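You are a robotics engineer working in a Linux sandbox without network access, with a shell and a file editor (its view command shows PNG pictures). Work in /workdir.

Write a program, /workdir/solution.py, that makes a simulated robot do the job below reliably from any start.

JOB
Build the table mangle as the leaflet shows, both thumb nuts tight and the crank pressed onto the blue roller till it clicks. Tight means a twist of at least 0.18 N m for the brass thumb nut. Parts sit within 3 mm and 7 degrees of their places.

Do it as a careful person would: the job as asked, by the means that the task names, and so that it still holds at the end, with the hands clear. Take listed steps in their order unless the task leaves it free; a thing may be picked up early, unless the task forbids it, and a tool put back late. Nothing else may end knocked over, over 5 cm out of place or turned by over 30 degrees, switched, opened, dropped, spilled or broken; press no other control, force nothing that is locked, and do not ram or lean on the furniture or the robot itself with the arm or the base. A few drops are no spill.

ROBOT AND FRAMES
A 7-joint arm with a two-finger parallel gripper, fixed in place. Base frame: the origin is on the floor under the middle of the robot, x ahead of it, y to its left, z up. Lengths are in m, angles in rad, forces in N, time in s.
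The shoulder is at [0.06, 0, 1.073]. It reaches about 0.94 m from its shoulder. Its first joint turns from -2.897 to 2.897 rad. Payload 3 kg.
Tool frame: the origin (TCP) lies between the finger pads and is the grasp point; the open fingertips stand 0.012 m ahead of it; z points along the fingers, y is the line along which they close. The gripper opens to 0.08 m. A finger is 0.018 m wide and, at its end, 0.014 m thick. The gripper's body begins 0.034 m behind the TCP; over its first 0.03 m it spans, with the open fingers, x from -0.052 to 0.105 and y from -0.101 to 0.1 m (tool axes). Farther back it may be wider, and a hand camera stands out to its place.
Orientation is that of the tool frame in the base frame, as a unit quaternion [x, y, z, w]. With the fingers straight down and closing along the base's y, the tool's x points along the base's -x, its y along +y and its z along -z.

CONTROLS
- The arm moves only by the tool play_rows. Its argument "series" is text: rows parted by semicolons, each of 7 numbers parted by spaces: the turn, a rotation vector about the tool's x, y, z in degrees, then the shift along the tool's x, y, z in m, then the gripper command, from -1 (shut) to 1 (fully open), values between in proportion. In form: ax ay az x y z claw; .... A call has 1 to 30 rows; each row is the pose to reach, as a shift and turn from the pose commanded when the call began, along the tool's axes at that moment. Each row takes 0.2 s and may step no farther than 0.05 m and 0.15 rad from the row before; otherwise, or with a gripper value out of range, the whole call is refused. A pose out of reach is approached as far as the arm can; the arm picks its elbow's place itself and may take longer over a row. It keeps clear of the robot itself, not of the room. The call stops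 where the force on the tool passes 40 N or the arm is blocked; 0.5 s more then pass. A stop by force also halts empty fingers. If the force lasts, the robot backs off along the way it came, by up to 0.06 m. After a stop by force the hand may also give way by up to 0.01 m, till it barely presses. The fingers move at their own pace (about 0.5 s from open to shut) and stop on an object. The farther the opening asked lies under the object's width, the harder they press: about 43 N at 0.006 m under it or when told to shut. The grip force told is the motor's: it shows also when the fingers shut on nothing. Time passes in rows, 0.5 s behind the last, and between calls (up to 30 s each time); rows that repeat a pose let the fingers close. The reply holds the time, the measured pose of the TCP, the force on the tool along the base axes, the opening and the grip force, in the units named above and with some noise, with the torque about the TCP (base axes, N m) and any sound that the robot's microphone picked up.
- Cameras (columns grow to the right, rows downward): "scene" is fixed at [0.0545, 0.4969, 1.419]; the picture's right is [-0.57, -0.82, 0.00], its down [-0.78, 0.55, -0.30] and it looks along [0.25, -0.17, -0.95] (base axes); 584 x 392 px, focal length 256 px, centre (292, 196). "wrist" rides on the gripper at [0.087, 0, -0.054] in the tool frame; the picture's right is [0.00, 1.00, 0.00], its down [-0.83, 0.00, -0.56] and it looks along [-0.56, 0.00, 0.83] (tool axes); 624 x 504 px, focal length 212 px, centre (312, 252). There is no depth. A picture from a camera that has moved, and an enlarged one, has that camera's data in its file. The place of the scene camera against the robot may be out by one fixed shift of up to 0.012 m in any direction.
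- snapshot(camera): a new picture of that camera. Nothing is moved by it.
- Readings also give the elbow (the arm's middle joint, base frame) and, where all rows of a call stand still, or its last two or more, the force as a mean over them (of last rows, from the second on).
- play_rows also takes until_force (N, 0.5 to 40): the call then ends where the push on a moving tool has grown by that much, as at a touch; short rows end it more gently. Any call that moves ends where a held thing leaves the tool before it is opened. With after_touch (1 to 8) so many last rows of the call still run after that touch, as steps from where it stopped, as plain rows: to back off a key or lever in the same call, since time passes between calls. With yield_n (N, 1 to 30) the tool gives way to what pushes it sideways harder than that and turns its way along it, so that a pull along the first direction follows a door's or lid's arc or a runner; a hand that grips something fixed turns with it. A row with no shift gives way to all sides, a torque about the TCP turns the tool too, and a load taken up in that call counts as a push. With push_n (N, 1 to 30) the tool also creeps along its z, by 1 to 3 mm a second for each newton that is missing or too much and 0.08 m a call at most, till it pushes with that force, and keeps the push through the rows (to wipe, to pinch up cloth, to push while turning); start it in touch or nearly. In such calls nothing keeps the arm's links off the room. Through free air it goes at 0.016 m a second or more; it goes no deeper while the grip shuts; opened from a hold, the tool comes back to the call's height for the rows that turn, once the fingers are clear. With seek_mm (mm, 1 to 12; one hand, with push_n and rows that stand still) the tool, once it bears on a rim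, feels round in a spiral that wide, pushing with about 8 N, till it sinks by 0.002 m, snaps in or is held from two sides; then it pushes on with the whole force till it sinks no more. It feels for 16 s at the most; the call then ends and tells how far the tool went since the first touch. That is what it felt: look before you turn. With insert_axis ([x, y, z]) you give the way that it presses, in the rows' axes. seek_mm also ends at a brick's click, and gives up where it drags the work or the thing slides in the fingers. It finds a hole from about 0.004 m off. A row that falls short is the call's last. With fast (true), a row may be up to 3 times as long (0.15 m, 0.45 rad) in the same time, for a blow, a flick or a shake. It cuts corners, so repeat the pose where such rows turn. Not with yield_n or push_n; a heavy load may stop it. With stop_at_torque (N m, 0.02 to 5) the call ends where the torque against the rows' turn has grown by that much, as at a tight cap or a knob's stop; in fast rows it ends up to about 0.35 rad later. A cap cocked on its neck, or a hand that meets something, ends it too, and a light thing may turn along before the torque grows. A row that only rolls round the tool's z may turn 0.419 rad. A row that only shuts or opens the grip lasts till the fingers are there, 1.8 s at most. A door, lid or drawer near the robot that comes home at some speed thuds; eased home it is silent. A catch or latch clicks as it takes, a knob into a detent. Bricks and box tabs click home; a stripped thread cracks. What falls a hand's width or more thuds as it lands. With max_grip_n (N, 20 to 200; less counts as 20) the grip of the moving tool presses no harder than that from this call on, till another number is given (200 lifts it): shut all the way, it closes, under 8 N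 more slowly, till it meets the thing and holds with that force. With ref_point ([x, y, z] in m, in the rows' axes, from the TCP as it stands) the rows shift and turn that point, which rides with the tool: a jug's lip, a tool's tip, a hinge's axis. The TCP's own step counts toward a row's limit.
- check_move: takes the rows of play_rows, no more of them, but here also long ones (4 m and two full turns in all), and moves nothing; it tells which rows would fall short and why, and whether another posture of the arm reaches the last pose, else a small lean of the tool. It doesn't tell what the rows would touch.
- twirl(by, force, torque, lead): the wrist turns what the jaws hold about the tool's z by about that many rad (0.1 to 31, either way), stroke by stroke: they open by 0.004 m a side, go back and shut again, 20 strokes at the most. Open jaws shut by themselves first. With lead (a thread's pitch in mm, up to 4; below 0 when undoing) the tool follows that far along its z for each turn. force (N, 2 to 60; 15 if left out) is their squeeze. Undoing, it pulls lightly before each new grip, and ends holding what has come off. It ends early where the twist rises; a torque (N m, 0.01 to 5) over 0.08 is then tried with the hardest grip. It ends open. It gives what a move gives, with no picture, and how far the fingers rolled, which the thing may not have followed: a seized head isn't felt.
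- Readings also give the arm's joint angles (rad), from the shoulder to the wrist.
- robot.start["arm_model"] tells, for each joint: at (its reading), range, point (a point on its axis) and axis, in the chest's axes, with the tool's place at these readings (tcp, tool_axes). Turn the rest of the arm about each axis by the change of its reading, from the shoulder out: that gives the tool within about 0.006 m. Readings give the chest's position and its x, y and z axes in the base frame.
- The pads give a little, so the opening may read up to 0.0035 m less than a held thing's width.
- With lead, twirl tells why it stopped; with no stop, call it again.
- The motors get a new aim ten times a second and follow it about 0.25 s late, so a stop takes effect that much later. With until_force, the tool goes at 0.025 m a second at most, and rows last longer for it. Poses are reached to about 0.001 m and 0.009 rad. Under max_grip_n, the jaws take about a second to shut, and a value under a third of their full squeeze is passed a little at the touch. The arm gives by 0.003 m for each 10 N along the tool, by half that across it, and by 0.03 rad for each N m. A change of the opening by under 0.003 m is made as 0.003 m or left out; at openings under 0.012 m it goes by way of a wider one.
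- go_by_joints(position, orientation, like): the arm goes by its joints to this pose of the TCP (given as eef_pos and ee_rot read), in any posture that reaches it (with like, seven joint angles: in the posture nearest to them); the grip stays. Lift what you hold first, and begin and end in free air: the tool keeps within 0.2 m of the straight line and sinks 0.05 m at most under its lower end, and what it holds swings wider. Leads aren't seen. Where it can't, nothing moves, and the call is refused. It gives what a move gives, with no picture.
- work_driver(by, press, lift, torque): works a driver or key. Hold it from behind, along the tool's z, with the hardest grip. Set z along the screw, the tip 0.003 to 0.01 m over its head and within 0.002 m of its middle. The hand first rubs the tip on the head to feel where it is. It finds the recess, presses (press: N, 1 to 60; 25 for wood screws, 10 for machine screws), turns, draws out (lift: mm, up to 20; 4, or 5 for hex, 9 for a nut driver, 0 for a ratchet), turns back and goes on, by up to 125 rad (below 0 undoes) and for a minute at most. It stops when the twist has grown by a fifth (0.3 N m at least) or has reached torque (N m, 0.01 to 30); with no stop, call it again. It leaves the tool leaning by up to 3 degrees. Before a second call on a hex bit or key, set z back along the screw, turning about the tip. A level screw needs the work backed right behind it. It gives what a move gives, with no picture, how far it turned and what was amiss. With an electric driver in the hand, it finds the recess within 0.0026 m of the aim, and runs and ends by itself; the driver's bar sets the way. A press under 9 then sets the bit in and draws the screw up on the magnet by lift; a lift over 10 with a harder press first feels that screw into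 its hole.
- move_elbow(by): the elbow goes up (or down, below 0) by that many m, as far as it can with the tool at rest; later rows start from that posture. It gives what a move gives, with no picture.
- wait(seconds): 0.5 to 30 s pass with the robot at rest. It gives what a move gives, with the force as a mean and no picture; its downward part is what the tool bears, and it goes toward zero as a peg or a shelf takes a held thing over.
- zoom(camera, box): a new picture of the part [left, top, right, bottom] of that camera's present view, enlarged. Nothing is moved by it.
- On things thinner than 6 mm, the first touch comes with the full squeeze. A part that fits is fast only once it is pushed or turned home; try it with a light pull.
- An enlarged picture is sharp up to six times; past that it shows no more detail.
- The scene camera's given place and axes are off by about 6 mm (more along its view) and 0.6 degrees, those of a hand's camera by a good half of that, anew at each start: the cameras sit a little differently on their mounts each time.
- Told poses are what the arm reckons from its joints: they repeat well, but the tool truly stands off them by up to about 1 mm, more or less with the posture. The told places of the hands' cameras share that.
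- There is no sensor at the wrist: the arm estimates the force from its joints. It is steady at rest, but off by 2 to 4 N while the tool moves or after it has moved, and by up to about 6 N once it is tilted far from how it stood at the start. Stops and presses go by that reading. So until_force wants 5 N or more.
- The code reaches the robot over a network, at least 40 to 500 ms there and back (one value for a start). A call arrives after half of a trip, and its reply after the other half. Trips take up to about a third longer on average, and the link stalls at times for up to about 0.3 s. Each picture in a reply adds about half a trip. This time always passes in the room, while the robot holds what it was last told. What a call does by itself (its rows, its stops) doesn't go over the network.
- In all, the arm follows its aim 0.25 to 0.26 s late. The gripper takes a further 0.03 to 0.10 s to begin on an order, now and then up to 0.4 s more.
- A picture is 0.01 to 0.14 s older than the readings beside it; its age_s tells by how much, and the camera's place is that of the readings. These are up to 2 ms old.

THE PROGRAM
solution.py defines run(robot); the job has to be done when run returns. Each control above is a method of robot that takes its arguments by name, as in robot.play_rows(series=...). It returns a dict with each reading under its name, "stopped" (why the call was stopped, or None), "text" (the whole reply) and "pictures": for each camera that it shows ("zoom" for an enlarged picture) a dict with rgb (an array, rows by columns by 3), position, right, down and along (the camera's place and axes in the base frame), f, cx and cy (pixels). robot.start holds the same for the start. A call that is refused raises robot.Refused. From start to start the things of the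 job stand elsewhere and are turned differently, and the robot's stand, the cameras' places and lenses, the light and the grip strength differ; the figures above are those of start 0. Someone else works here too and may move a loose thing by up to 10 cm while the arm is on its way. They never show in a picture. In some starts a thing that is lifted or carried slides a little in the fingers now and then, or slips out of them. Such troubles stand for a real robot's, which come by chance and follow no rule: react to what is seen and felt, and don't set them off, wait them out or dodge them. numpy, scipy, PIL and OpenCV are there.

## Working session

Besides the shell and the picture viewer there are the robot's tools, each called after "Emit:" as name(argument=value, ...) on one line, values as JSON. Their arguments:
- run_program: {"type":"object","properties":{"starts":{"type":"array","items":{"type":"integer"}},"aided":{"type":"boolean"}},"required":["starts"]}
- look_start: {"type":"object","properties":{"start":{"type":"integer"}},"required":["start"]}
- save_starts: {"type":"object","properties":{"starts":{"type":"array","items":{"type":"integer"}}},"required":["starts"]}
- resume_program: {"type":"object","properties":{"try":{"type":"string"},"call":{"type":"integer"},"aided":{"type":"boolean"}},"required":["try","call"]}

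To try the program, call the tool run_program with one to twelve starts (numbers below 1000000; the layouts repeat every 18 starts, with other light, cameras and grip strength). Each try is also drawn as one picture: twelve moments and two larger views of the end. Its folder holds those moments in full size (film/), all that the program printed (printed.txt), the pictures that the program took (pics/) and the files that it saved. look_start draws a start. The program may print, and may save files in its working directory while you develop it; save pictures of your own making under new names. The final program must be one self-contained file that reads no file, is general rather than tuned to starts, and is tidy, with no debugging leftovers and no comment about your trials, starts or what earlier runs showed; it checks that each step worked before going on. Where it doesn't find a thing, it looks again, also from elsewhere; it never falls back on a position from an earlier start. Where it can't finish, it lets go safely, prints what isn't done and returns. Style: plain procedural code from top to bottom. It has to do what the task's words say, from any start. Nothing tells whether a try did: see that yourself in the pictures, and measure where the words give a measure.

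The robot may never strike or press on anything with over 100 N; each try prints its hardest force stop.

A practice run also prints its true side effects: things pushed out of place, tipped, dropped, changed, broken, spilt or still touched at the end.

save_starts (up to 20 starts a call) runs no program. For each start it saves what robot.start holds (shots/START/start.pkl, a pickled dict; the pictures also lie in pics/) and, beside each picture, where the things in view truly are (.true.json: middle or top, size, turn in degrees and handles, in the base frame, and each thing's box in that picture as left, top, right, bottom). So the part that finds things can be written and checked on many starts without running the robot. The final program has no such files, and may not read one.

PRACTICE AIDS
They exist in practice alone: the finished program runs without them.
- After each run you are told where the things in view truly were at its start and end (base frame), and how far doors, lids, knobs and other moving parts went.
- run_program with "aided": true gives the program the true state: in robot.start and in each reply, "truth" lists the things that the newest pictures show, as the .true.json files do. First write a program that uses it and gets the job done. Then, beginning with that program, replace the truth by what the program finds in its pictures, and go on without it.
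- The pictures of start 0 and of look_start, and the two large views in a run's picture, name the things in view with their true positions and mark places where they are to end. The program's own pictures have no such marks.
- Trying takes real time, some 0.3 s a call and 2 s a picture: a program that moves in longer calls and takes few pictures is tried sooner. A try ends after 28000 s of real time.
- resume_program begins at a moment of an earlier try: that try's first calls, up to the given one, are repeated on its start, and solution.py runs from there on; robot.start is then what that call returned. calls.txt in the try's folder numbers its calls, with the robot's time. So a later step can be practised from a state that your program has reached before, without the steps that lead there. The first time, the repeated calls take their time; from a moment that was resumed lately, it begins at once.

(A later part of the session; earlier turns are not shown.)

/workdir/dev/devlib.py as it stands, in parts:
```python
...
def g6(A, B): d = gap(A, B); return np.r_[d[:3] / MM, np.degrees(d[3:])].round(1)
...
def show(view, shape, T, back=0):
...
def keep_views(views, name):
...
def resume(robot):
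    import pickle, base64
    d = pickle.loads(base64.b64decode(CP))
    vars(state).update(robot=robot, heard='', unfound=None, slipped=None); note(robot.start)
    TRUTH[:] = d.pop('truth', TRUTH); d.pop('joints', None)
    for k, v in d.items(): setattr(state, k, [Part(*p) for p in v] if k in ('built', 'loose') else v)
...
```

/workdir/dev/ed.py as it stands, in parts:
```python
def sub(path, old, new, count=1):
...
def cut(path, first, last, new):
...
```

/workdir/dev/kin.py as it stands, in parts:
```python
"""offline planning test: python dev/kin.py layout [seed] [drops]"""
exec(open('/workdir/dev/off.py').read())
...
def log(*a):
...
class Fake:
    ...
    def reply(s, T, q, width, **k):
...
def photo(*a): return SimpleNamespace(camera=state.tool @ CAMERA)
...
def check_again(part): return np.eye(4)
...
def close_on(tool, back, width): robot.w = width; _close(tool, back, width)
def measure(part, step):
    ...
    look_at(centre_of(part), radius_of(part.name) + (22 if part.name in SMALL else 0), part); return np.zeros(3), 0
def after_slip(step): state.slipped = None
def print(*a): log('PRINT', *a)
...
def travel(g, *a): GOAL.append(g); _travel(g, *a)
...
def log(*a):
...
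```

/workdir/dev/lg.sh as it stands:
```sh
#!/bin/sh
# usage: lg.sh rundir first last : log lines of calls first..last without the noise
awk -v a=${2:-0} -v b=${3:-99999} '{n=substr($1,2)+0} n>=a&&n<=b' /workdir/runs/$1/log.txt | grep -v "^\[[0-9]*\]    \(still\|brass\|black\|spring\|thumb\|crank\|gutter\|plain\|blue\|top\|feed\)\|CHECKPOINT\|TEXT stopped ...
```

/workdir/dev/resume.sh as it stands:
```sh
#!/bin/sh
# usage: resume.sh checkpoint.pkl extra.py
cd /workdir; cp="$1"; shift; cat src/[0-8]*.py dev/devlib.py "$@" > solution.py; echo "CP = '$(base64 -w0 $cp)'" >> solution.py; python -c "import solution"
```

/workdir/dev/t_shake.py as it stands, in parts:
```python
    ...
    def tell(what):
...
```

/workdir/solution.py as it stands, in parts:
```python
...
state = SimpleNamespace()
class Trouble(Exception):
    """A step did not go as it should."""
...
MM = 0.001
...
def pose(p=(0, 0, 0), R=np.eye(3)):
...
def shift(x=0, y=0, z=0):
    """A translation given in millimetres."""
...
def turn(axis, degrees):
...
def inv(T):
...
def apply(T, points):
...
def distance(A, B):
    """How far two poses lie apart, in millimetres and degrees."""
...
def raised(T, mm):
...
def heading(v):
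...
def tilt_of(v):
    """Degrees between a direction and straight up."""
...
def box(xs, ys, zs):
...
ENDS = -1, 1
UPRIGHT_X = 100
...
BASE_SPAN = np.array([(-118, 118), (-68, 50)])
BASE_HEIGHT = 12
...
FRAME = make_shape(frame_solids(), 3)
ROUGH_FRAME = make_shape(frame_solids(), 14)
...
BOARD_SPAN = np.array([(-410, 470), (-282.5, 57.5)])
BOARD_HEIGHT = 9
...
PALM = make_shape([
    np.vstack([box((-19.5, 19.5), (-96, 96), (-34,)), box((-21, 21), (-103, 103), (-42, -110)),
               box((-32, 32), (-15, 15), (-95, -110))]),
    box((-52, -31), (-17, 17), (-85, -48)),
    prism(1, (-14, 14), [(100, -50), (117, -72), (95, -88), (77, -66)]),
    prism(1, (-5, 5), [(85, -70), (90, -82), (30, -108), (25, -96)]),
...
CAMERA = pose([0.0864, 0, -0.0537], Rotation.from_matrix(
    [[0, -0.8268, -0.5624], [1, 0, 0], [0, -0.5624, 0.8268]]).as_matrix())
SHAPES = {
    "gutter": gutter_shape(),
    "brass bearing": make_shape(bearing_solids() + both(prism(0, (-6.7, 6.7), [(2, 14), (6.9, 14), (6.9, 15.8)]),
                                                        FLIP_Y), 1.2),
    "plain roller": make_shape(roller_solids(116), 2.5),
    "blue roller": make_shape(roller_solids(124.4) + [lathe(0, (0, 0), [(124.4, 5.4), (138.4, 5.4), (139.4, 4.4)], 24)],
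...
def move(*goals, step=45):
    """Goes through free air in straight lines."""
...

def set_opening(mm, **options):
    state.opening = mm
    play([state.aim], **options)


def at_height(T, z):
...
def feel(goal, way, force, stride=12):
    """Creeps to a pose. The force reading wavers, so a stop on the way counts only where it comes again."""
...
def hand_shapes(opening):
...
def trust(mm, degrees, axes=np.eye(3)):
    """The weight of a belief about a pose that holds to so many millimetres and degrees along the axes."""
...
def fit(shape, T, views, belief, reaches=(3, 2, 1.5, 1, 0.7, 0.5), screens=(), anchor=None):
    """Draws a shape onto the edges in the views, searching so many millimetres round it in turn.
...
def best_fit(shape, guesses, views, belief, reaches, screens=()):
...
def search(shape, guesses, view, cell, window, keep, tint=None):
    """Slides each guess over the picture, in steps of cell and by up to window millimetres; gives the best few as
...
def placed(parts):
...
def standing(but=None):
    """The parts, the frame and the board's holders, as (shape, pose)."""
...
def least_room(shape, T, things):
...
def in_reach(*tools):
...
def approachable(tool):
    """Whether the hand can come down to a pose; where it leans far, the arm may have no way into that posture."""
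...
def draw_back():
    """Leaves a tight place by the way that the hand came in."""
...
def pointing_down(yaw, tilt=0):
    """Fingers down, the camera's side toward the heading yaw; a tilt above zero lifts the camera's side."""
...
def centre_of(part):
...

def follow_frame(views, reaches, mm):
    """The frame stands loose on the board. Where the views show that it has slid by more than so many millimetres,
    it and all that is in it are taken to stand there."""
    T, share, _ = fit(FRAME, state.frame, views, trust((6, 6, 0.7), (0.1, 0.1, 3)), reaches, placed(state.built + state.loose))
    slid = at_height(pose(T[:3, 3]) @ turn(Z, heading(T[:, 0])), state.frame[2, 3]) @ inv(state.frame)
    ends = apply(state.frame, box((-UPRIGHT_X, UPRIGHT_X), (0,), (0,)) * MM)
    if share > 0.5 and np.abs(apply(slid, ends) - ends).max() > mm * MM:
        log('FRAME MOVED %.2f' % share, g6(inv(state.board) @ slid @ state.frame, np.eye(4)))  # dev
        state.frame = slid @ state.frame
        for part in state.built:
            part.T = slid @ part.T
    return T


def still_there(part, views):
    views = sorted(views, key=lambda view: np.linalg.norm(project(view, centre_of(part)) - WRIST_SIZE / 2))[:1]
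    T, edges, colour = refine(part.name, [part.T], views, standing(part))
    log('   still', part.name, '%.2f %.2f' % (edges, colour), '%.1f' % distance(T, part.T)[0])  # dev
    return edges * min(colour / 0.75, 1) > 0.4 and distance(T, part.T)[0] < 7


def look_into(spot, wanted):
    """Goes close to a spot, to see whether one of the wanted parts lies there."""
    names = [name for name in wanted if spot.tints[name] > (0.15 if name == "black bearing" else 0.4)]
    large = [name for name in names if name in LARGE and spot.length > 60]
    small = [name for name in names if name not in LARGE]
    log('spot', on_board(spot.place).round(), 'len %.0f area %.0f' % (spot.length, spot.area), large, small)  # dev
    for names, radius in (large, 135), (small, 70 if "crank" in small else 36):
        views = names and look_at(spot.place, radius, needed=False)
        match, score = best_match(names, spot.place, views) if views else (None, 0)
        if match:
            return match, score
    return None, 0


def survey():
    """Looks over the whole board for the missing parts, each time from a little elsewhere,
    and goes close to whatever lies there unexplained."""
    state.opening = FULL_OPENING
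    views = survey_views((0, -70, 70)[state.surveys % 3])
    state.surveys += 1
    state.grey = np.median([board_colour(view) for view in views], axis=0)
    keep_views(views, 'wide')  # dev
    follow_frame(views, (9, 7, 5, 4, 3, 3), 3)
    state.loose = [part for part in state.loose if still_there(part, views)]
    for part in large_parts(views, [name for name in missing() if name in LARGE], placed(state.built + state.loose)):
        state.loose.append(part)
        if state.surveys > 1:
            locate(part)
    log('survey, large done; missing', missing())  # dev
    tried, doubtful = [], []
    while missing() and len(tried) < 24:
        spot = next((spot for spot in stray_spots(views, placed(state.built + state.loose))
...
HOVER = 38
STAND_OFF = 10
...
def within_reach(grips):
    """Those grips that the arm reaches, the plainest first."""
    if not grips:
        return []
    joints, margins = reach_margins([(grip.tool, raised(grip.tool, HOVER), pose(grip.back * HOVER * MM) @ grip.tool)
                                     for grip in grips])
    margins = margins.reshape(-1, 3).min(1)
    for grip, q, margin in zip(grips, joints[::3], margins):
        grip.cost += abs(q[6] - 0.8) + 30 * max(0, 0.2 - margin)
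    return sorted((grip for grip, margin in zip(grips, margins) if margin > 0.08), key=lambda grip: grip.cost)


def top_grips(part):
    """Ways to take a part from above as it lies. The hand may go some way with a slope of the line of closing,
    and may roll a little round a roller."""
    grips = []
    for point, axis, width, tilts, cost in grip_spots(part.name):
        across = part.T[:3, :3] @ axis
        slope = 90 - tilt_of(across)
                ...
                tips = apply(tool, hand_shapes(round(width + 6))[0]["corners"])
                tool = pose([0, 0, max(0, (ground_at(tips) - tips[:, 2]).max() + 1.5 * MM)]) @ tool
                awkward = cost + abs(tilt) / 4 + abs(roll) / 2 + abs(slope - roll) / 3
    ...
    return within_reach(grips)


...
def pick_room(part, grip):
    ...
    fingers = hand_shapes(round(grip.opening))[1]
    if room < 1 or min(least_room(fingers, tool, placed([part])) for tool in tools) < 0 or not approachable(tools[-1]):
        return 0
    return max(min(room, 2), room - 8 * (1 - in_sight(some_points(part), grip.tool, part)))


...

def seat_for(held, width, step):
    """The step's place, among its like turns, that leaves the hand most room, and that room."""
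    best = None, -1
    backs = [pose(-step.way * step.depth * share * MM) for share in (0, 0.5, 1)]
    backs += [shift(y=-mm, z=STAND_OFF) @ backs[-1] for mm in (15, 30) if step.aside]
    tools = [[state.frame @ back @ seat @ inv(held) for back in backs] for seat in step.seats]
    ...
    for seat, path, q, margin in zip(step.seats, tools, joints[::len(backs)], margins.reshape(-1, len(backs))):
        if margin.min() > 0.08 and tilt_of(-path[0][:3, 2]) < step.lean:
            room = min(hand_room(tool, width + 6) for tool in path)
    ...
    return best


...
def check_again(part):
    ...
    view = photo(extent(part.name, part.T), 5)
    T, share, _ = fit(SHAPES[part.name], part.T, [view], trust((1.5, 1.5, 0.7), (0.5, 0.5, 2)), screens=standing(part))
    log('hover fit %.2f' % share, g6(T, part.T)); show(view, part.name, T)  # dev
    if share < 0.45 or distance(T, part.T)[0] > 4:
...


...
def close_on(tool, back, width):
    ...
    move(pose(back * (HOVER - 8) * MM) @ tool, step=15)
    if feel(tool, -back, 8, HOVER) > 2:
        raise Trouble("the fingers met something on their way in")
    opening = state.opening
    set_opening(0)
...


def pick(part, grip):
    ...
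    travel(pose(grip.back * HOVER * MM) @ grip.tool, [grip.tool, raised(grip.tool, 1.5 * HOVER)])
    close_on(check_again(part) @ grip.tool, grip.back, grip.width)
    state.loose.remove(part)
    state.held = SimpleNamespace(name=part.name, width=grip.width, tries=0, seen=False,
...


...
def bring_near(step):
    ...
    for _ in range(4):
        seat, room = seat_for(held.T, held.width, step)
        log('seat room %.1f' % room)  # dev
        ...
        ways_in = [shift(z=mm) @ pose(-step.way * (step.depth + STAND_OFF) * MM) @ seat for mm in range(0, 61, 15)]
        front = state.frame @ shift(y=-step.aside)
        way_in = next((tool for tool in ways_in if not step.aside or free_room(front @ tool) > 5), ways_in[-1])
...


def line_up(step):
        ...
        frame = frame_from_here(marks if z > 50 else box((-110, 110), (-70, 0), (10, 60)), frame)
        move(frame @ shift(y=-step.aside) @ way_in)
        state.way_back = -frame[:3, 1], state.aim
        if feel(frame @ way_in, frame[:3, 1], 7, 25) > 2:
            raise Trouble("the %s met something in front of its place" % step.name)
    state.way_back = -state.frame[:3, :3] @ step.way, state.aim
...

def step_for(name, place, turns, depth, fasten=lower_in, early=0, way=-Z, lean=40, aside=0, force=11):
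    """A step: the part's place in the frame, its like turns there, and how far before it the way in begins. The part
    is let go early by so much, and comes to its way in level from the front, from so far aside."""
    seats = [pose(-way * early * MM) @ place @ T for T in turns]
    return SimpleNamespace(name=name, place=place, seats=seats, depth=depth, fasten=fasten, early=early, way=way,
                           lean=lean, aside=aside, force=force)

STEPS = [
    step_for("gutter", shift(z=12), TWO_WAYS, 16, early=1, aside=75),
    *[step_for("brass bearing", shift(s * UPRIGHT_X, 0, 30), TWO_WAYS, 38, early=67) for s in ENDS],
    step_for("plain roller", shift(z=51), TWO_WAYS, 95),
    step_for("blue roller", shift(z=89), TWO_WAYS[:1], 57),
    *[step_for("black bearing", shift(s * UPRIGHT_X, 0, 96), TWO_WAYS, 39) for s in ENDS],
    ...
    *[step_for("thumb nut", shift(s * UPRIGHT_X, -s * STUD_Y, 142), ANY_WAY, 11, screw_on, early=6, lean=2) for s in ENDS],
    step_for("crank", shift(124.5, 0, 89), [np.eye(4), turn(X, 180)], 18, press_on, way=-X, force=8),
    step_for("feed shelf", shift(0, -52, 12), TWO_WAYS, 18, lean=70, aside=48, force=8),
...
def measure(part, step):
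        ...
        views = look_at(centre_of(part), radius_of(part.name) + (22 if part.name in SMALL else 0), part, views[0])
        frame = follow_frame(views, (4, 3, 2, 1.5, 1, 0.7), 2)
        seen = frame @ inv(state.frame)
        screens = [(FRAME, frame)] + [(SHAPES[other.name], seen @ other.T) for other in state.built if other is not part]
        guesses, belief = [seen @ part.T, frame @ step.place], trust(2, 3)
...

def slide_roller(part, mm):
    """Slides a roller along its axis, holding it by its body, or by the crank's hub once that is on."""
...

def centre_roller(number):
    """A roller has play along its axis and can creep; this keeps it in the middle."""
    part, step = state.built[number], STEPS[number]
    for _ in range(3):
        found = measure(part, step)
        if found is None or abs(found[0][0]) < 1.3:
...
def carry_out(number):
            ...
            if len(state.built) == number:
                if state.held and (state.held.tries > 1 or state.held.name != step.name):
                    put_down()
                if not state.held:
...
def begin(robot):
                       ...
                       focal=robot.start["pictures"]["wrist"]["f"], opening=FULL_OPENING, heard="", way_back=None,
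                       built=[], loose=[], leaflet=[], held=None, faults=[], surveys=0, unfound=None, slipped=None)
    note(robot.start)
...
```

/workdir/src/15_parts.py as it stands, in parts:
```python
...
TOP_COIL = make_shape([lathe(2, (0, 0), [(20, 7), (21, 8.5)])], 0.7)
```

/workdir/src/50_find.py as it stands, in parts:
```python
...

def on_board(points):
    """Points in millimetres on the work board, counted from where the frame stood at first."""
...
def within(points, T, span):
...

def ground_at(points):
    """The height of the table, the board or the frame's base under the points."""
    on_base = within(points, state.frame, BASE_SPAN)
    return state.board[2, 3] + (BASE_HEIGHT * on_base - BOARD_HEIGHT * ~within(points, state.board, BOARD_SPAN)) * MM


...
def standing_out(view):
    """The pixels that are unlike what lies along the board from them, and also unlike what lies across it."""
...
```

```bash
cd /workdir && cp -r src src_s8 && python - <<'EOF'
exec(open('dev/ed.py').read())
# 1 follow_frame
cut('65', 'def follow_frame', 'def still_there', '''def frame_in(views, reaches, belief=trust((6, 6, 0.7), (0.1, 0.1, 3))):
    """The frame's pose as the views show it, and the share of its edges that they bear out."""
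    return fit(FRAME, state.frame, views, belief, reaches, placed(state.built + state.loose))[:2]


def follow_frame():
    """The frame stands loose on the board. Looks at the whole of it; if it has slid, so has all that is in it."""
    tools = [state.frame @ turn(Z, yaw) @ shift(15, 0, 290) @ pointing_down(0) for yaw in (-90, -150, -30, 90)]
    travel(next((tool for tool in tools if in_reach(tool)), tools[0]))
    belief, screens = trust((20, 20, 0.5), (0.05, 0.05, 8)), placed(state.built + state.loose)
    for margin in 12, 120:
        view = photo(apply(state.frame, FRAME["corners"]), margin)
        guesses = [state.frame @ turn(Z, yaw) for yaw in range(-margin // 4, margin // 4 + 1, 3)]
        guesses = [state.frame] + [T for _, T in search(ROUGH_FRAME, guesses, view, 2, margin, 3)]
        T, share, _ = best_fit(FRAME, guesses, [view], belief, (6, 4, 3, 2, 1.5, 1), screens)
        log('whole frame %.2f' % share, g6(inv(state.frame) @ T, np.eye(4))); show(view, FRAME, T)  # dev
        if share > 0.5:
            break
    else:
        raise Trouble("the mangle's frame does not show where it stood")
    slid = at_height(pose(T[:3, 3]) @ turn(Z, heading(T[:, 0])), state.frame[2, 3]) @ inv(state.frame)
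    ends = apply(state.frame, box((-UPRIGHT_X, UPRIGHT_X), (0,), (0,)) * MM)
    if np.abs(apply(slid, ends) - ends).max() > 1.5 * MM:
        log('FRAME MOVED %.2f' % share, g6(inv(state.board) @ slid @ state.frame, np.eye(4)))  # dev
        state.frame = slid @ state.frame
        for part in state.built:
            part.T = slid @ part.T


''')
sub('65', '''    follow_frame(views, (9, 7, 5, 4, 3, 3), 3)
''', '''    frame, share = frame_in(views[1:2], (9, 7, 5, 4, 3, 3))
    log('frame in survey %.2f' % share, g6(frame, state.frame))  # dev
    if share < 0.4 or distance(frame, state.frame)[0] > 4:
        follow_frame()
''')
sub('65', "spot.tints[name] > (0.15 if name == \"black bearing\" else 0.4)", "spot.tints[name] > (0.15 if name == \"black bearing\" else 0.24)")
sub('80', '''        frame = follow_frame(views, (4, 3, 2, 1.5, 1, 0.7), 2)
        seen = frame @ inv(state.frame)
''', '''        frame, share = frame_in(views, (4, 3, 2, 1.5, 1, 0.7))
        if share < 0.3 or distance(frame @ step.place, state.frame @ step.place)[0] > 2.5:
            log('frame in doubt %.2f' % share, g6(frame @ step.place, state.frame @ step.place))  # dev
            follow_frame()
            frame, share = frame_in(views, (4, 3, 2, 1.5, 1, 0.7))
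        seen = frame @ inv(state.frame)
''')
sub('80', '''                if state.held and (state.held.tries > 1 or state.held.name != step.name):
''', '''                if state.held and state.held.tries == 1:
                    follow_frame()
                if state.held and (state.held.tries > 1 or state.held.name != step.name):
''')
# 2 closed fingers, failed grips
sub('70', '''        grip.cost += abs(q[6] - 0.8) + 30 * max(0, 0.2 - margin)
''', '''        grip.cost += abs(q[6] - 0.8) + 30 * max(0, 0.2 - margin)
        for failed in state.failed:
            mm, degrees = distance(grip.tool, failed)
            grip.cost += 30 * (mm < 6) * (int(abs(grip.tool[:3, 1] @ failed[:3, 1]) > 0.95) + int(degrees < 12))
''')
sub('70', '''    if room < 1 or min(least_room(fingers, tool, placed([part])) for tool in tools) < 0 or not approachable(tools[-1]):
        return 0
''', '''    if room < 1 or min(least_room(fingers, tool, placed([part])) for tool in tools) < 0:
        return 0
    if least_room(hand_shapes(round(grip.width))[1], grip.tool, standing(part)) < 0.5 or not approachable(tools[-1]):
        return 0
''')
sub('70', '''    close_on(check_again(part) @ grip.tool, grip.back, grip.width)
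''', '''    state.failed.append(check_again(part) @ grip.tool)
    close_on(state.failed[-1], grip.back, grip.width)
    state.failed.clear()
''')
sub('80', "faults=[], surveys=0, unfound=None, slipped=None)", "faults=[], surveys=0, unfound=None, slipped=None,\n                       failed=[])")
# 3 fingertips
sub('50', '''def ground_at(points):
    """The height of the table, the board or the frame's base under the points."""
    on_base = within(points, state.frame, BASE_SPAN)
    return state.board[2, 3] + (BASE_HEIGHT * on_base - BOARD_HEIGHT * ~within(points, state.board, BOARD_SPAN)) * MM
''', '''def ground_at(points, doubt=0):
    """The height of the table, the board or the frame's base under the points, or within doubt millimetres of them."""
    on_base = within(points, state.frame, BASE_SPAN + [-doubt, doubt])
    on_board = within(points, state.board, BOARD_SPAN + [-2 * doubt, 2 * doubt])
    return state.board[2, 3] + (BASE_HEIGHT * on_base - BOARD_HEIGHT * ~on_board) * MM
'''.replace('on_board', 'off_table'))
sub('70', "(ground_at(tips) - tips[:, 2]).max() + 1.5 * MM", "(ground_at(tips, 2) - tips[:, 2]).max() + 2.3 * MM")
sub('70', '''    if feel(tool, -back, 8, HOVER) > 2:
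        raise Trouble("the fingers met something on their way in")
''', '''    left = feel(tool, -back, 8, HOVER)
    if left > 5:
        raise Trouble("the fingers met something on their way in")
    if state.reply["stopped"]:
        move(pose(back * 1.5 * MM) @ state.aim)
''')
# 5 hysteresis
sub('70', "def seat_for(held, width, step):\n    \"\"\"The step's place, among its like turns, that leaves the hand most room, and that room.\"\"\"",
    "def seat_for(held, width, step, play=0.08):\n    \"\"\"The step's place, among its like turns, that leaves the hand most room and the joints some play; and that room.\"\"\"")
sub('70', "if margin.min() > 0.08 and tilt_of(-path[0][:3, 2]) < step.lean:", "if margin.min() > play and tilt_of(-path[0][:3, 2]) < step.lean:")
sub('80', "seat, room = seat_for(held.T, held.width, step)", "seat, room = seat_for(held.T, held.width, step, 0.045)")
# 6
sub('70', '''    T, share, _ = fit(SHAPES[part.name], part.T, [view], trust((1.5, 1.5, 0.7), (0.5, 0.5, 2)), screens=standing(part))
''', '''    belief = trust((1.5, 1.5, 0.1 if part.name == "spring" else 0.7), (0.5, 0.5, 2))
    T, share, _ = fit(SHAPES[part.name], part.T, [view], belief, screens=standing(part))
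''')
# 4 aside as a vector
sub('70', "backs += [shift(y=-mm, z=STAND_OFF) @ backs[-1] for mm in (15, 30) if step.aside]",
    "backs += [pose((step.side * mm - step.way * STAND_OFF) * MM) @ backs[-1] for mm in (15, 30) if step.aside]")
sub('80', "front = state.frame @ shift(y=-step.aside)", "front = state.frame @ pose(step.side * step.aside * MM)")
sub('80', '''        move(frame @ shift(y=-step.aside) @ way_in)
        state.way_back = -frame[:3, 1], state.aim
        if feel(frame @ way_in, frame[:3, 1], 7, 25) > 2:
''', '''        move(frame @ pose(step.side * step.aside * MM) @ way_in)
        state.way_back = frame[:3, :3] @ step.side, state.aim
        if feel(frame @ way_in, -frame[:3, :3] @ step.side, 7, 25) > 2:
''')
sub('80', "lean=40, aside=0, force=11):", "lean=40, aside=0, side=-Y, force=11):")
sub('80', "is let go early by so much, and comes to its way in level from the front, from so far aside.", "is let go early by so much, and comes to its way in level from a side, from so far aside.")
sub('80', "lean=lean, aside=aside, force=force)", "lean=lean, aside=aside, side=side, force=force)")
sub('80', "press_on, way=-X, force=8),", "press_on, way=-X, aside=45, side=X,\n             force=8),")
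# 7 spring centring
sub('30', '''def set_opening(''', '''def ease_to(goal):
    """Brings the tool's reading right to a place close by, making up for the arm's friction."""
    for _ in range(4):
        miss = (goal - state.tool)[:3, 3]
        if np.linalg.norm(miss) > 0.25 * MM:
            move(pose(miss) @ state.aim)


def set_opening(''')
cut('80', 'def slide_roller', 'def centre_roller', '''def grip_in_frame(part, tools, width, opening):
    """Shuts the jaws on a part that is built in, in the roomiest of the tool's poses; gives that pose."""
    tools = [tool for tool in tools if in_reach(tool, tool @ shift(z=-HOVER))]
    tool = max(tools, key=lambda tool: least_room(PALM, tool, standing()), default=None)
    if tool is None or least_room(PALM, tool, standing()) < 0:
        raise Trouble("the hand cannot get at the %s" % part.name)
    state.opening = opening
    travel(tool @ shift(z=-1.5 * HOVER), [tool])
    close_on(tool, -tool[:3, 2], width)
    return tool


def slide_roller(part, mm):
    """Slides a roller along its axis, holding it by its body, or by the crank's hub once that is on."""
    by_hub = any(other.name == "crank" for other in state.built)
    z, width = on_board(part.T[:3, 3])[2], 22 if by_hub else 38
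    places = [(-31, 0, 0), (31, 180, 0), (-39, 0, -8), (39, 180, -8)]
    if by_hub:
        places = [(127.5 - mm, yaw, tilt) for yaw, tilt in ((180, 22), (180, 28), (0, -28), (0, -34))]
    grip_in_frame(part, [state.frame @ shift(x, 0, z + 3 * by_hub) @ pointing_down(yaw, tilt) for x, yaw, tilt in places],
                  width, width + 12)
    ease_to(pose(state.frame[:3, 0] * mm * MM) @ state.tool)
    set_opening(width + 12)
    draw_back()


def off_its_peg(bearing):
    """Looks straight down on the spring that stands on a bearing. Gives how far it stands off the bearing's axis,
    in the frame's millimetres, or None where the picture does not tell."""
    top = bearing.T @ shift(z=38)
    tools = [pose(top[:3, 3]) @ shift(z=115) @ pointing_down(yaw) @ pose(-CAMERA[:3, 3]) for yaw in range(0, 360, 30)]
    travel(min(tools, key=lambda tool: distance(tool, state.aim)[1] + 1000 * (not in_reach(tool))))
    view = photo(apply(top, box((-12, 12), (-16, 16), (-24, 0)) * MM), 3)
    level, frame = trust((2, 2, 0.05), 0.05), frame_in([view], (3, 2, 1.5, 1, 0.7))[0]
    seen = frame @ inv(state.frame) @ bearing.T
    screens = [(FRAME, frame), (SHAPES["spring"], seen @ shift(z=14))]
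    seen, share, _ = fit(SHAPES[bearing.name], seen, [view], trust((1, 1, 0.05), (0.05, 0.05, 3)), (1.5, 1, 0.7, 0.5), screens)
    guesses = [seen @ shift(*offset) for offset in box((-1, 0, 1), (-1, 0, 1), (14,))]
    coil, coil_share, _ = best_fit(TOP_COIL, guesses, [view], level, (1, 0.7, 0.5, 0.4))
    off = (coil - seen @ shift(z=14))[:3, 3] @ state.frame[:3, :3] * [1, 1, 0] / MM
    log('PEG %.2f %.2f' % (share, coil_share), off.round(2), 'bearing', g6(inv(frame) @ seen @ shift(z=14), shift(np.sign(on_board(seen[:3, 3])[0]) * 100, 0, 110))[:3], 'axis', (np.degrees(seen[:3, 2] @ frame[:3, :3]))[:2].round(1), 'coil', (apply(inv(frame) @ coil, [0, 0, .021]) / MM).round(1)); show(view, TOP_COIL, coil); show(view, bearing.name, seen, 1); keep_views([view], 'peg')  # dev
    return off if min(share, coil_share) > 0.4 else None


def centre_spring(number):
    """A spring has play on its peg, and its bearing rocks on the shaft. So that the two do not add up,
    the spring is set in the middle of the peg."""
    spring, bearing = state.built[number], state.built[number - len(ENDS)]
    for _ in range(3):
        measure(bearing, STEPS[number - len(ENDS)])
        off = off_its_peg(bearing)
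        if off is None or not 0.5 < np.linalg.norm(off) < 3:
            return
        x = apply(inv(state.frame), centre_of(spring))[0] / MM
        tool = grip_in_frame(spring, [state.frame @ shift(x, 0, 130) @ pointing_down(yaw) for yaw in (90, -90)], 17.6, 26)
        across = (inv(state.frame) @ (tool - state.tool))[0, 3] * X
        goal = pose(state.frame[:3, :3] @ (across - off * MM)) @ state.tool
        move(raised(state.aim, 2.5))
        ease_to(raised(goal, 2))
        ease_to(raised(goal, 0.3))
        log('CENTRE spring', off, g6(inv(state.frame) @ state.tool, inv(state.frame) @ goal))  # dev
        spring.T = pose(-state.frame[:3, :3] @ off * MM) @ spring.T
        set_opening(26)
        draw_back()


''')
sub('80', '''        centre_roller(number)
    found = measure(part, step)
''', '''        centre_roller(number)
    if step.name == "spring":
        centre_spring(number)
    found = measure(part, step)
''')
s = open('dev/devlib.py').read()
s = s.replace("heard='', unfound=None, slipped=None)", "heard='', unfound=None, slipped=None, failed=[])")
open('dev/devlib.py', 'w').write(s)
s = open('dev/kin.py').read()
s = s.replace("def after_slip(step)", "def standing_out(v): return None\ndef frame_in(*a): return state.frame, 1\ndef fit(shape, T, *a, **k): return T, 1, None\ndef best_fit(shape, G, *a, **k): return G[0], 1, None\ndef search(*a): return []\ndef show(*a): pass\ndef keep_views(*a): pass\ndef after_slip(step)")
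open('dev/kin.py', 'w').write(s)
EOF
sed -n '/def ground_at/,/^def resting/p' src/50_find.py; sh dev/resume.sh runs/033_start58/cp308.pkl; python -m pyflakes solution.py
```

```text
def ground_at(points, doubt=0):
    """The height of the table, the board or the frame's base under the points, or within doubt millimetres of them."""
    on_base = within(points, state.frame, BASE_SPAN + [-doubt, doubt])
    off_table = within(points, state.board, BOARD_SPAN + [-2 * doubt, 2 * doubt])
    return state.board[2, 3] + (BASE_HEIGHT * on_base - BOARD_HEIGHT * ~off_table) * MM
def resting(name, T, spot):
python3.13: No module named pyflakes
```

```bash
cd /workdir && sed -i 's/off_table/on_wood/g' src/50_find.py && sh dev/resume.sh runs/033_start58/cp308.pkl
```

```text
(no output)
```

Emit:
resume_program(try="033_start58", call=308, aided=true)

```text
start 58: the program ran to its end; ended at 1454 s after 404 calls; force stops 0; side effects: none; picture: runs/034_start58/film.png
truly, at the start (base frame, m): table mangle frame middle [0.342, 0.525, 0.808], turned -45.0 degrees; mangle gutter middle [0.219, 0.403, 0.737], turned -45.0 degrees; plain roller middle [0.58, 0.318, 0.748], turned -133.0 degrees; drive roller middle [0.535, 0.257, 0.748], turned -137.0 degrees; brass bearing middle [0.168, 0.317, 0.736], turned -53.0 degrees; black bearing middle [-0.046, 0.552, 0.741], turned 113.0 degrees; coil spring middle [0.184, 0.608, 0.741], turned -45.0 degrees; brass bearing middle [0.134, 0.525, 0.736], turned -39.0 degrees; black bearing middle [-0.068, 0.694, 0.741], turned 109.0 degrees; coil spring middle [0.003, 0.479, 0.741], turned 11.0 degrees; mangle top bar middle [0.17, 0.728, 0.742], turned -45.0 degrees; feed shelf middle [0.1, 0.415, 0.757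], turned -36.0 degrees; brass thumb nut middle [0.054, 0.563, 0.737], turned -52.0 degrees; brass thumb nut middle [-0.057, 0.616, 0.737], turned -64.0 degrees; black roller crank middle [0.448, 0.264, 0.739], turned 146.0 degrees; grey work board middle [0.29, 0.431, 0.732], turned -45.0 degrees
truly, at the end (base frame, m): table mangle frame middle [0.341, 0.525, 0.808], turned -45.0 degrees; plain roller middle [0.347, 0.531, 0.78], turned 45.0 degrees; drive roller middle [0.356, 0.523, 0.818], turned -135.0 degrees; black bearing middle [0.277, 0.601, 0.837], turned 135.0 degrees; black bearing middle [0.418, 0.461, 0.837], turned 135.0 degrees; coil spring middle [0.416, 0.46, 0.851], turned -56.0 degrees; mangle top bar middle [0.347, 0.532, 0.876], turned -45.0 degrees; feed shelf middle [0.311, 0.495, 0.769], turned -45.0 degrees; brass thumb nut middle [0.291, 0.616, 0.879], turned -125.0 degrees; brass thumb nut middle [0.404, 0.447, 0.879], turned -78.0 degrees; black roller crank middle [0.459, 0.422, 0.789], turned 45.0 degrees; grey work board middle [0.29, 0.431, 0.732], turned -45.0 degrees
The mangle is built.
```

```bash
cd /workdir; sh dev/lg.sh 034_start58 0 9999 200 | grep -E "frame|SITS|=====|WENT|MOVED|PEG|CENTRE|TROUBLE|END|TWIST|gripped|press"
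```

```text
[308] ===== 7 spring
[318] gripped w 17.4 of 17.6 F [ 0.3 -1.   1.1] [-1.2 -0.2  0.3 -0.  -0.1 -0. ]
[324] frame here 0.84 [ 0.4  0.1 -0.2 -0.1  0.   0. ]
[335] SITS black bearing 0.94 [ 0.8 -0.5 -1.2] 3.9 truth [ 0.3  0.1 -0. ] T5 frame [ 0.9 -0.5 -0.3]
[337] PEG 0.94 0.76 [ 1.08 -1.11 -0.  ] bearing [ 0.7 -0.8 -1.2] axis [ 0.7 -3.8] coil [-97.9  -3.3 129.7]
[341] gripped w 16.5 of 17.6 F [0.8 0.6 0.1] [-1.1 -0.1  0.1 -0.  -0.2 -0.1]
[350] CENTRE spring [ 1.08 -1.11 -0.  ] [ 0.1 -0.5  0.1  0.   0.   0. ]
[356] SITS black bearing 0.90 [ 0.7 -0.7 -0.6] 4.7 truth [ 1.  -0.7 -0. ] T5 frame [ 0.3 -0.2  1. ]
[358] PEG 0.94 0.85 [ 0.06 -1.19 -0.  ] bearing [ 0.7 -1.1 -0.6] axis [-0.4 -4.7] coil [-99.3  -4.  130.2]
[362] gripped w 16.4 of 17.6 F [ 0.3 -1.2  1.3] [-0.1 -0.2  0.2 -0.3 -0.1 -0.1]
[371] CENTRE spring [ 0.06 -1.19 -0.  ] [ 0.6 -0.1 -0.1  0.   0.   0. ]
[377] SITS black bearing 0.89 [ 0.6 -0.6 -0.9] 5.3 truth [ 0.3  0.1 -0. ] T5 frame [ 0.  -0.6  0.3]
[379] PEG 0.89 0.86 [ 0.29 -0.23  0.  ] bearing [ 0.6 -1.3 -0.9] axis [-0.2 -5.3] coil [-99.2  -3.4 130. ]
[383] SITS spring 0.49 [ 0.  -0.5 -0. ] 0.7 truth [ 1.  -2.1 -1. ] T5 frame [ 0.  -0.3  0.4]
[383] ===== 8 spring
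[392] gripped w 16.9 of 17.6 F [-0.9 -1.1  2.2] [-0.7 -0.2  0.4 -0.1 -0.1 -0.1]
[397] frame here 0.81 [ 0.3 -0.6  0.2  0.  -0.  -0. ]
[407] SITS black bearing 0.94 [-0.6 -0.8 -0.6] 4.8 truth [-0.3  0.3  0. ] T5 frame [-0.  -0.4  0.9]
[409] PEG 0.93 0.87 [-1.12 -1.14 -0.  ] bearing [-0.5 -1.1 -0.6] axis [ 0.8 -4.8] coil [ 98.6  -4.  130.3]
[413] gripped w 16.4 of 17.6 F [-0.2 -1.3  1.2] [-0.5 -0.5  0.5  0.  -0.1  0. ]
[422] CENTRE spring [-1.12 -1.14 -0.  ] [ 0.9 -0.6  0.1  0.   0.   0. ]
[428] SITS black bearing 0.89 [-0.8 -0.7 -0.8] 4.6 truth [-0.3  0.3  0. ] T5 frame [-0.1 -0.8  0.5]
[430] PEG 0.93 0.94 [-0.21 -1.19 -0.  ] bearing [-0.7 -1.2 -0.8] axis [-0.3 -4.5] coil [ 99.  -4. 130.]
[435] gripped w 15.9 of 17.6 F [ 0.5 -0.6  0.9] [-1.  -0.2  0.7 -0.1 -0.   0.1]
[441] CENTRE spring [-0.21 -1.19 -0.  ] [-0.4 -0.1  0.2  0.   0.   0. ]
[447] SITS black bearing 0.87 [-0.7 -0.6 -0.9] 4.8 truth [-0.3  0.3  0. ] T5 frame [ 0.3 -0.5  0.5]
[449] PEG 0.94 0.90 [-0.5  -1.02 -0.  ] bearing [-0.5 -1.1 -0.9] axis [ 0.5 -4.8] coil [ 99.1  -3.8 129.9]
[453] gripped w 15.9 of 17.6 F [ 1.6 -0.9  0.3] [-0.8 -0.2 -0.  -0.2 -0.2 -0.2]
[460] CENTRE spring [-0.5  -1.02 -0.  ] [-0.2 -0.   0.4  0.   0.   0. ]
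[466] SITS spring 0.51 [-0.4 -1.1 -0. ] 4.0 truth [-1.  -1.8  0. ] T5 frame [ 0.3 -0.7  0.4]
[466] ===== 9 top bar
[475] gripped w 13.8 of 13.8 F [ 0.1 -1.1  1.4] [-0.7 -0.5  0.2  0.  -0.2  0.1]
[480] frame here 0.83 [-0.3 -0.7  0.1  0.  -0.   0. ]
[486] frame here 0.00 [-0.3 -0.7  0.1  0.  -0.   0. ]
[496] SITS top bar 0.84 [-0.3 -0.9  0.6] 1.0 truth [-0.7  0.2  0. ] T0 frame [-0.7 -0.1 -0.1]
[496] ===== 10 thumb nut
[505] gripped w 23.7 of 25.0 F [-0.7 -0.9  1.4] [-0.7  0.2 -0.2 -0.2  0.2  0. ]
[511] frame here 0.73 [ 0.4 -0.1 -0.1 -0.1 -0.  -0.1]
[537] TWIST idle 0.09 [ 0.29  0.21  0.08  0.2   0.09 -0.13 -0.1   0.02 -0.18  0.28  0.14  0.51] w 23.7 
[543] SITS thumb nut 0.95 [ 0.2  0.6 -0.9] 0.2 truth [ 0.3 -0.1 -0. ] T0 frame [-0.4 -1.3  1.5]
[543] ===== 11 thumb nut
[552] gripped w 23.7 of 25.0 F [-0.7 -1.6  0.7] [ 0.8  0.5 -0.8  0.3 -0.1 -0.4]
[558] frame here 0.91 [ 0.3 -0.2  0.   0.   0.  -0. ]
[580] TWIST idle 0.17 [ 0.14 -0.1   0.09 -0.34 -0.07  0.23  0.28  0.36] w 23.7 
[586] SITS thumb nut 0.95 [0.2 0.1 1. ] 0.4 truth [-0.3  0.6  0. ] T0 frame [-0.1 -0.8 -0.2]
[586] ===== 12 crank
[595] gripped w 20.8 of 22.0 F [ 0.4 -1.   0. ] [ 0.8 -0.6  0.9 -0.1  0.2  0.4]
[600] frame here 0.88 [-0.1 -0.9 -0.2  0.1  0.1 -0. ]
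[605] frame here 0.00 [-0.1 -0.9 -0.2  0.1  0.1 -0. ]
[610] press [121.97  -0.74  94.35] [ 2.19  1.06 -4.1 ] 
[611] press [121.12  -0.89  93.75] [ 2.26  0.85 -4.5 ]  snap
[619] SITS crank 0.55 [ 0.3  0.2 -0.6] 0.5 truth [  0.5 -24.3 -28. ] T90 frame [ 0.1 -0.6 -0.2]
[619] ===== 13 feed shelf
[629] gripped w 14.4 of 16.0 F [-1.4 -1.2  1.7] [ 0.1  0.2  0.5 -0.2  0.1 -0.1]
[634] frame here 0.84 [ 0.5 -0.3  0.  -0.   0.  -0. ]
[639] frame here 0.88 [ 0.7 -0.1  0.4  0.  -0.  -0.1]
[650] SITS feed shelf 0.78 [ 0.5 -1.6 -0.2] 1.7 truth [0.1 0.6 0.1] T0 frame [-0.8  0.2  0.6]
[654] SITS blue roller 0.83 [ 0.3  0.5 -0.4] 0.2 truth [ 0.3  0.2 -0. ] T90 frame [-0.1 -1.3 -0.6]
[658] SITS gutter 0.88 [0.4 1.1 1. ] 1.3 truth [0.7 0.2 0.7] T0 frame [-0.3 -1.1 -0.1]
[662] SITS brass bearing 0.93 [-0.8  0.4 -0.3] 1.2 truth [-0.4  0.7 -0.9] T0 frame [ 0.2 -0.9 -0. ]
[666] SITS brass bearing 0.88 [ 0.8  0.1 -1. ] 2.0 truth [ 0.4  1.  -0.9] T0 frame [-0.5 -1.3  0.1]
[670] SITS plain roller 0.85 [-0.3 -0.  -0.4] 0.1 truth [-0.  -0.5 -0. ] T90 frame [ 0.  -1.3 -0.5]
[674] SITS blue roller 0.82 [-0.1  0.4 -0.8] 0.2 truth [ 0.3  0.2 -0. ] T90 frame [-0.1 -1.3 -0.4]
[678] SITS black bearing 0.91 [ 0.6 -0.8 -1.1] 4.8 truth [ 1.  -0.7 -0. ] T5 frame [ 0.2 -1.1  0.3]
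[682] SITS black bearing 0.95 [-0.5 -0.5 -1.4] 4.7 truth [-0.3  0.3  0. ] T5 frame [-0.4 -0.8  1.1]
[687] SITS spring 0.60 [ 0.3 -1.4 -0. ] 3.9 truth [ 1.  -2.1 -0. ] T5 frame [ 0.3 -0.7  0. ]
[691] SITS spring 0.60 [-1.3 -1.6 -0. ] 1.2 truth [-1.  -1.8  0. ] T5 frame [-0.7 -0.5 -0.3]
[695] SITS top bar 0.75 [-0.3 -0.3  1.1] 0.5 truth [-0.7  0.2  0. ] T0 frame [-0.4 -1.  -1.2]
[699] SITS thumb nut 0.95 [-0.1  0.   0. ] 0.6 truth [ 0.3 -0.1 -0. ] T0 frame [-0.2 -0.6  0.3]
[703] SITS thumb nut 0.95 [-0.1  0.3 -0.8] 0.6 truth [-0.3  0.6  0. ] T0 frame [ 0.  -1.1  1.3]
[707] SITS crank 0.83 [ 0.   0.5 -0.2] 0.2 truth [ -0.2 -26.4 -29. ] T90 frame [-0.1 -0.7  0.2]
[711] SITS feed shelf 0.95 [ 0.2 -0.7 -0.8] 0.4 truth [0.1 0.6 0.1] T0 frame [-0.1 -0.1  0.1]
[712] END [] cpu 46 t 1454.1
```

```bash
cd /workdir && python dev/tile.py dev/t.png 3 0.8 0 runs/034_start58/s337.jpg runs/034_start58/s358.jpg runs/034_start58/s379.jpg runs/034_start58/s378.jpg runs/034_start58/s430.jpg runs/034_start58/s449.jpg; sh dev/lg.sh 034_start58 356 383 200
```

```text
[356] SITS black bearing 0.90 [ 0.7 -0.7 -0.6] 4.7 truth [ 1.  -0.7 -0. ] T5 frame [ 0.3 -0.2  1. ]
[358] PEG 0.94 0.85 [ 0.06 -1.19 -0.  ] bearing [ 0.7 -1.1 -0.6] axis [-0.4 -4.7] coil [-99.3  -4.  130.2]
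[361] feel 30.0 left 0.6 F [ 0.8 -1.1  1.1] None [ 0.1 -0.2  0.6 -0.1 -0.3 -0.1]
[362] gripped w 16.4 of 17.6 F [ 0.3 -1.2  1.3] [-0.1 -0.2  0.2 -0.3 -0.1 -0.1]
[371] CENTRE spring [ 0.06 -1.19 -0.  ] [ 0.6 -0.1 -0.1  0.   0.   0. ]
[377] SITS black bearing 0.89 [ 0.6 -0.6 -0.9] 5.3 truth [ 0.3  0.1 -0. ] T5 frame [ 0.  -0.6  0.3]
[379] PEG 0.89 0.86 [ 0.29 -0.23  0.  ] bearing [ 0.6 -1.3 -0.9] axis [-0.2 -5.3] coil [-99.2  -3.4 130. ]
[383] SITS spring 0.49 [ 0.  -0.5 -0. ] 0.7 truth [ 1.  -2.1 -1. ] T5 frame [ 0.  -0.3  0.4]
[383] ===== 8 spring
```

View /workdir/dev/t.png

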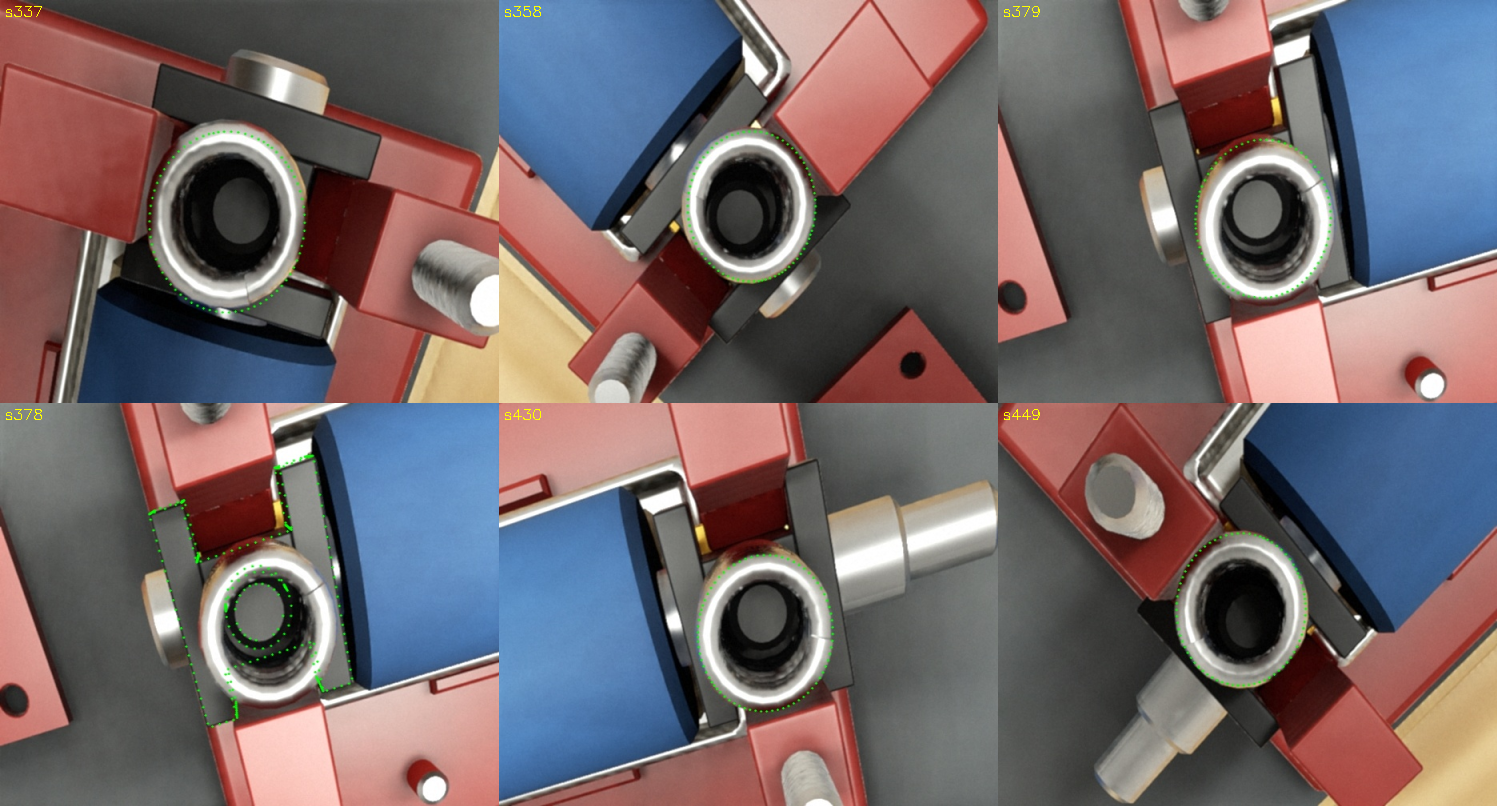

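```bash
cd /workdir && sh dev/lg.sh 034_start58 308 340 200;  sh dev/lg.sh 034_start58 384 409 200; grep -E "calibrated" runs/033_start58/log.txt
```

```text
[308] ===== 7 spring
[312] match spring 0.80 [-170.  -62.   11.] lean 0 truth spring T0 [ 0.9 -0.  -1.8]
[312] grip spring [ 0  0 18] [0. 1. 0.] tilt -15 31.6
[315] hover fit 0.80 [ 0.8 -0.2 -0.1 -0.2 -1.4  0.4]
[317] feel 30.0 left 0.3 F [ 0.1 -1.   1. ] None [-0.7 -0.8  0.3  0.1 -0.1 -0. ]
[318] gripped w 17.4 of 17.6 F [ 0.3 -1.   1.1] [-1.2 -0.2  0.3 -0.  -0.1 -0. ]
[319] in hand 0.77/0.84 w 17.4 [-1.6  0.   1.  -0.2 -0.1 -0.2] [-3.6  0.3  1.2 -0.5  3.4  0.1]
[320] seat room 11.2
[323] in hand 0.70/0.80 w 17.4 [ 0.1 -0.   0.1 -0.1 -0.   0. ] [-3.   0.2  0.5  0.5  1.9 -0.1]
[324] frame here 0.84 [ 0.4  0.1 -0.2 -0.1  0.   0. ]
[328] feel 36.6 left 9.0 F [-1.9 -0.5  1.4] STOP [ 0.1  0.7  9.   0.4  0.1 -0.1]
[329] feel 9.0 left 0.9 F [0.7 0.2 2.3] None [ 0.3 -0.3  0.9 -0.   0.  -0.1]
[335] SITS black bearing 0.94 [ 0.8 -0.5 -1.2] 3.9 truth [ 0.3  0.1 -0. ] T5 frame [ 0.9 -0.5 -0.3]
[337] PEG 0.94 0.76 [ 1.08 -1.11 -0.  ] bearing [ 0.7 -0.8 -1.2] axis [ 0.7 -3.8] coil [-97.9  -3.3 129.7]
[340] feel 30.0 left -0.2 F [0.6 0.1 0.4] None [-0.6 -0.8 -0.2  0.2 -0.2 -0.1]
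[387] match spring 0.77 [-208. -282.   12.] lean 0 truth spring T0 [ 0.   0.6 -1.8]
[387] grip spring [ 0  0 18] [0.71 0.71 0.  ] tilt 25 31.6
[389] hover fit 0.93 [ 0.2 -0.1 -0.  -0.4  0.4 -0.1]
[391] feel 30.0 left 0.4 F [-1.  -1.2  2. ] None [-0.4 -0.7  0.4 -0.  -0.2 -0.1]
[392] gripped w 16.9 of 17.6 F [-0.9 -1.1  2.2] [-0.7 -0.2  0.4 -0.1 -0.1 -0.1]
[393] in hand 0.89/0.93 w 16.9 [ 0.3 -0.1 -0.  -0.  -0.1  0. ] [-6.4  0.5  3.6  0.2  2.5  0.1]
[394] seat room 11.8
[396] in hand 0.89/0.90 w 16.9 [-0.   0.1 -0.   0.1  0.   0. ] [-2.1  0.1 -1.9  0.6 -9.9  0.1]
[397] frame here 0.81 [ 0.3 -0.6  0.2  0.  -0.  -0. ]
[401] feel 36.3 left 0.5 F [ 0.4 -0.5  2.6] None [-0.3  0.2  0.5  0.2 -0.2  0.2]
[407] SITS black bearing 0.94 [-0.6 -0.8 -0.6] 4.8 truth [-0.3  0.3  0. ] T5 frame [-0.  -0.4  0.9]
[409] PEG 0.93 0.87 [-1.12 -1.14 -0.  ] bearing [-0.5 -1.1 -0.6] axis [ 0.8 -4.8] coil [ 98.6  -4.  130.3]
[12] calibrated [0.86 0.8  0.8  0.71 0.78] chi 24 [-2.  -1.1 -8.6  0.3 -0.1  0.2]
[12] calibrated [0.87 0.8  0.8  0.71 0.78] chi 24 [-2.  -1.1 -8.6  0.3 -0.1  0.2]
```

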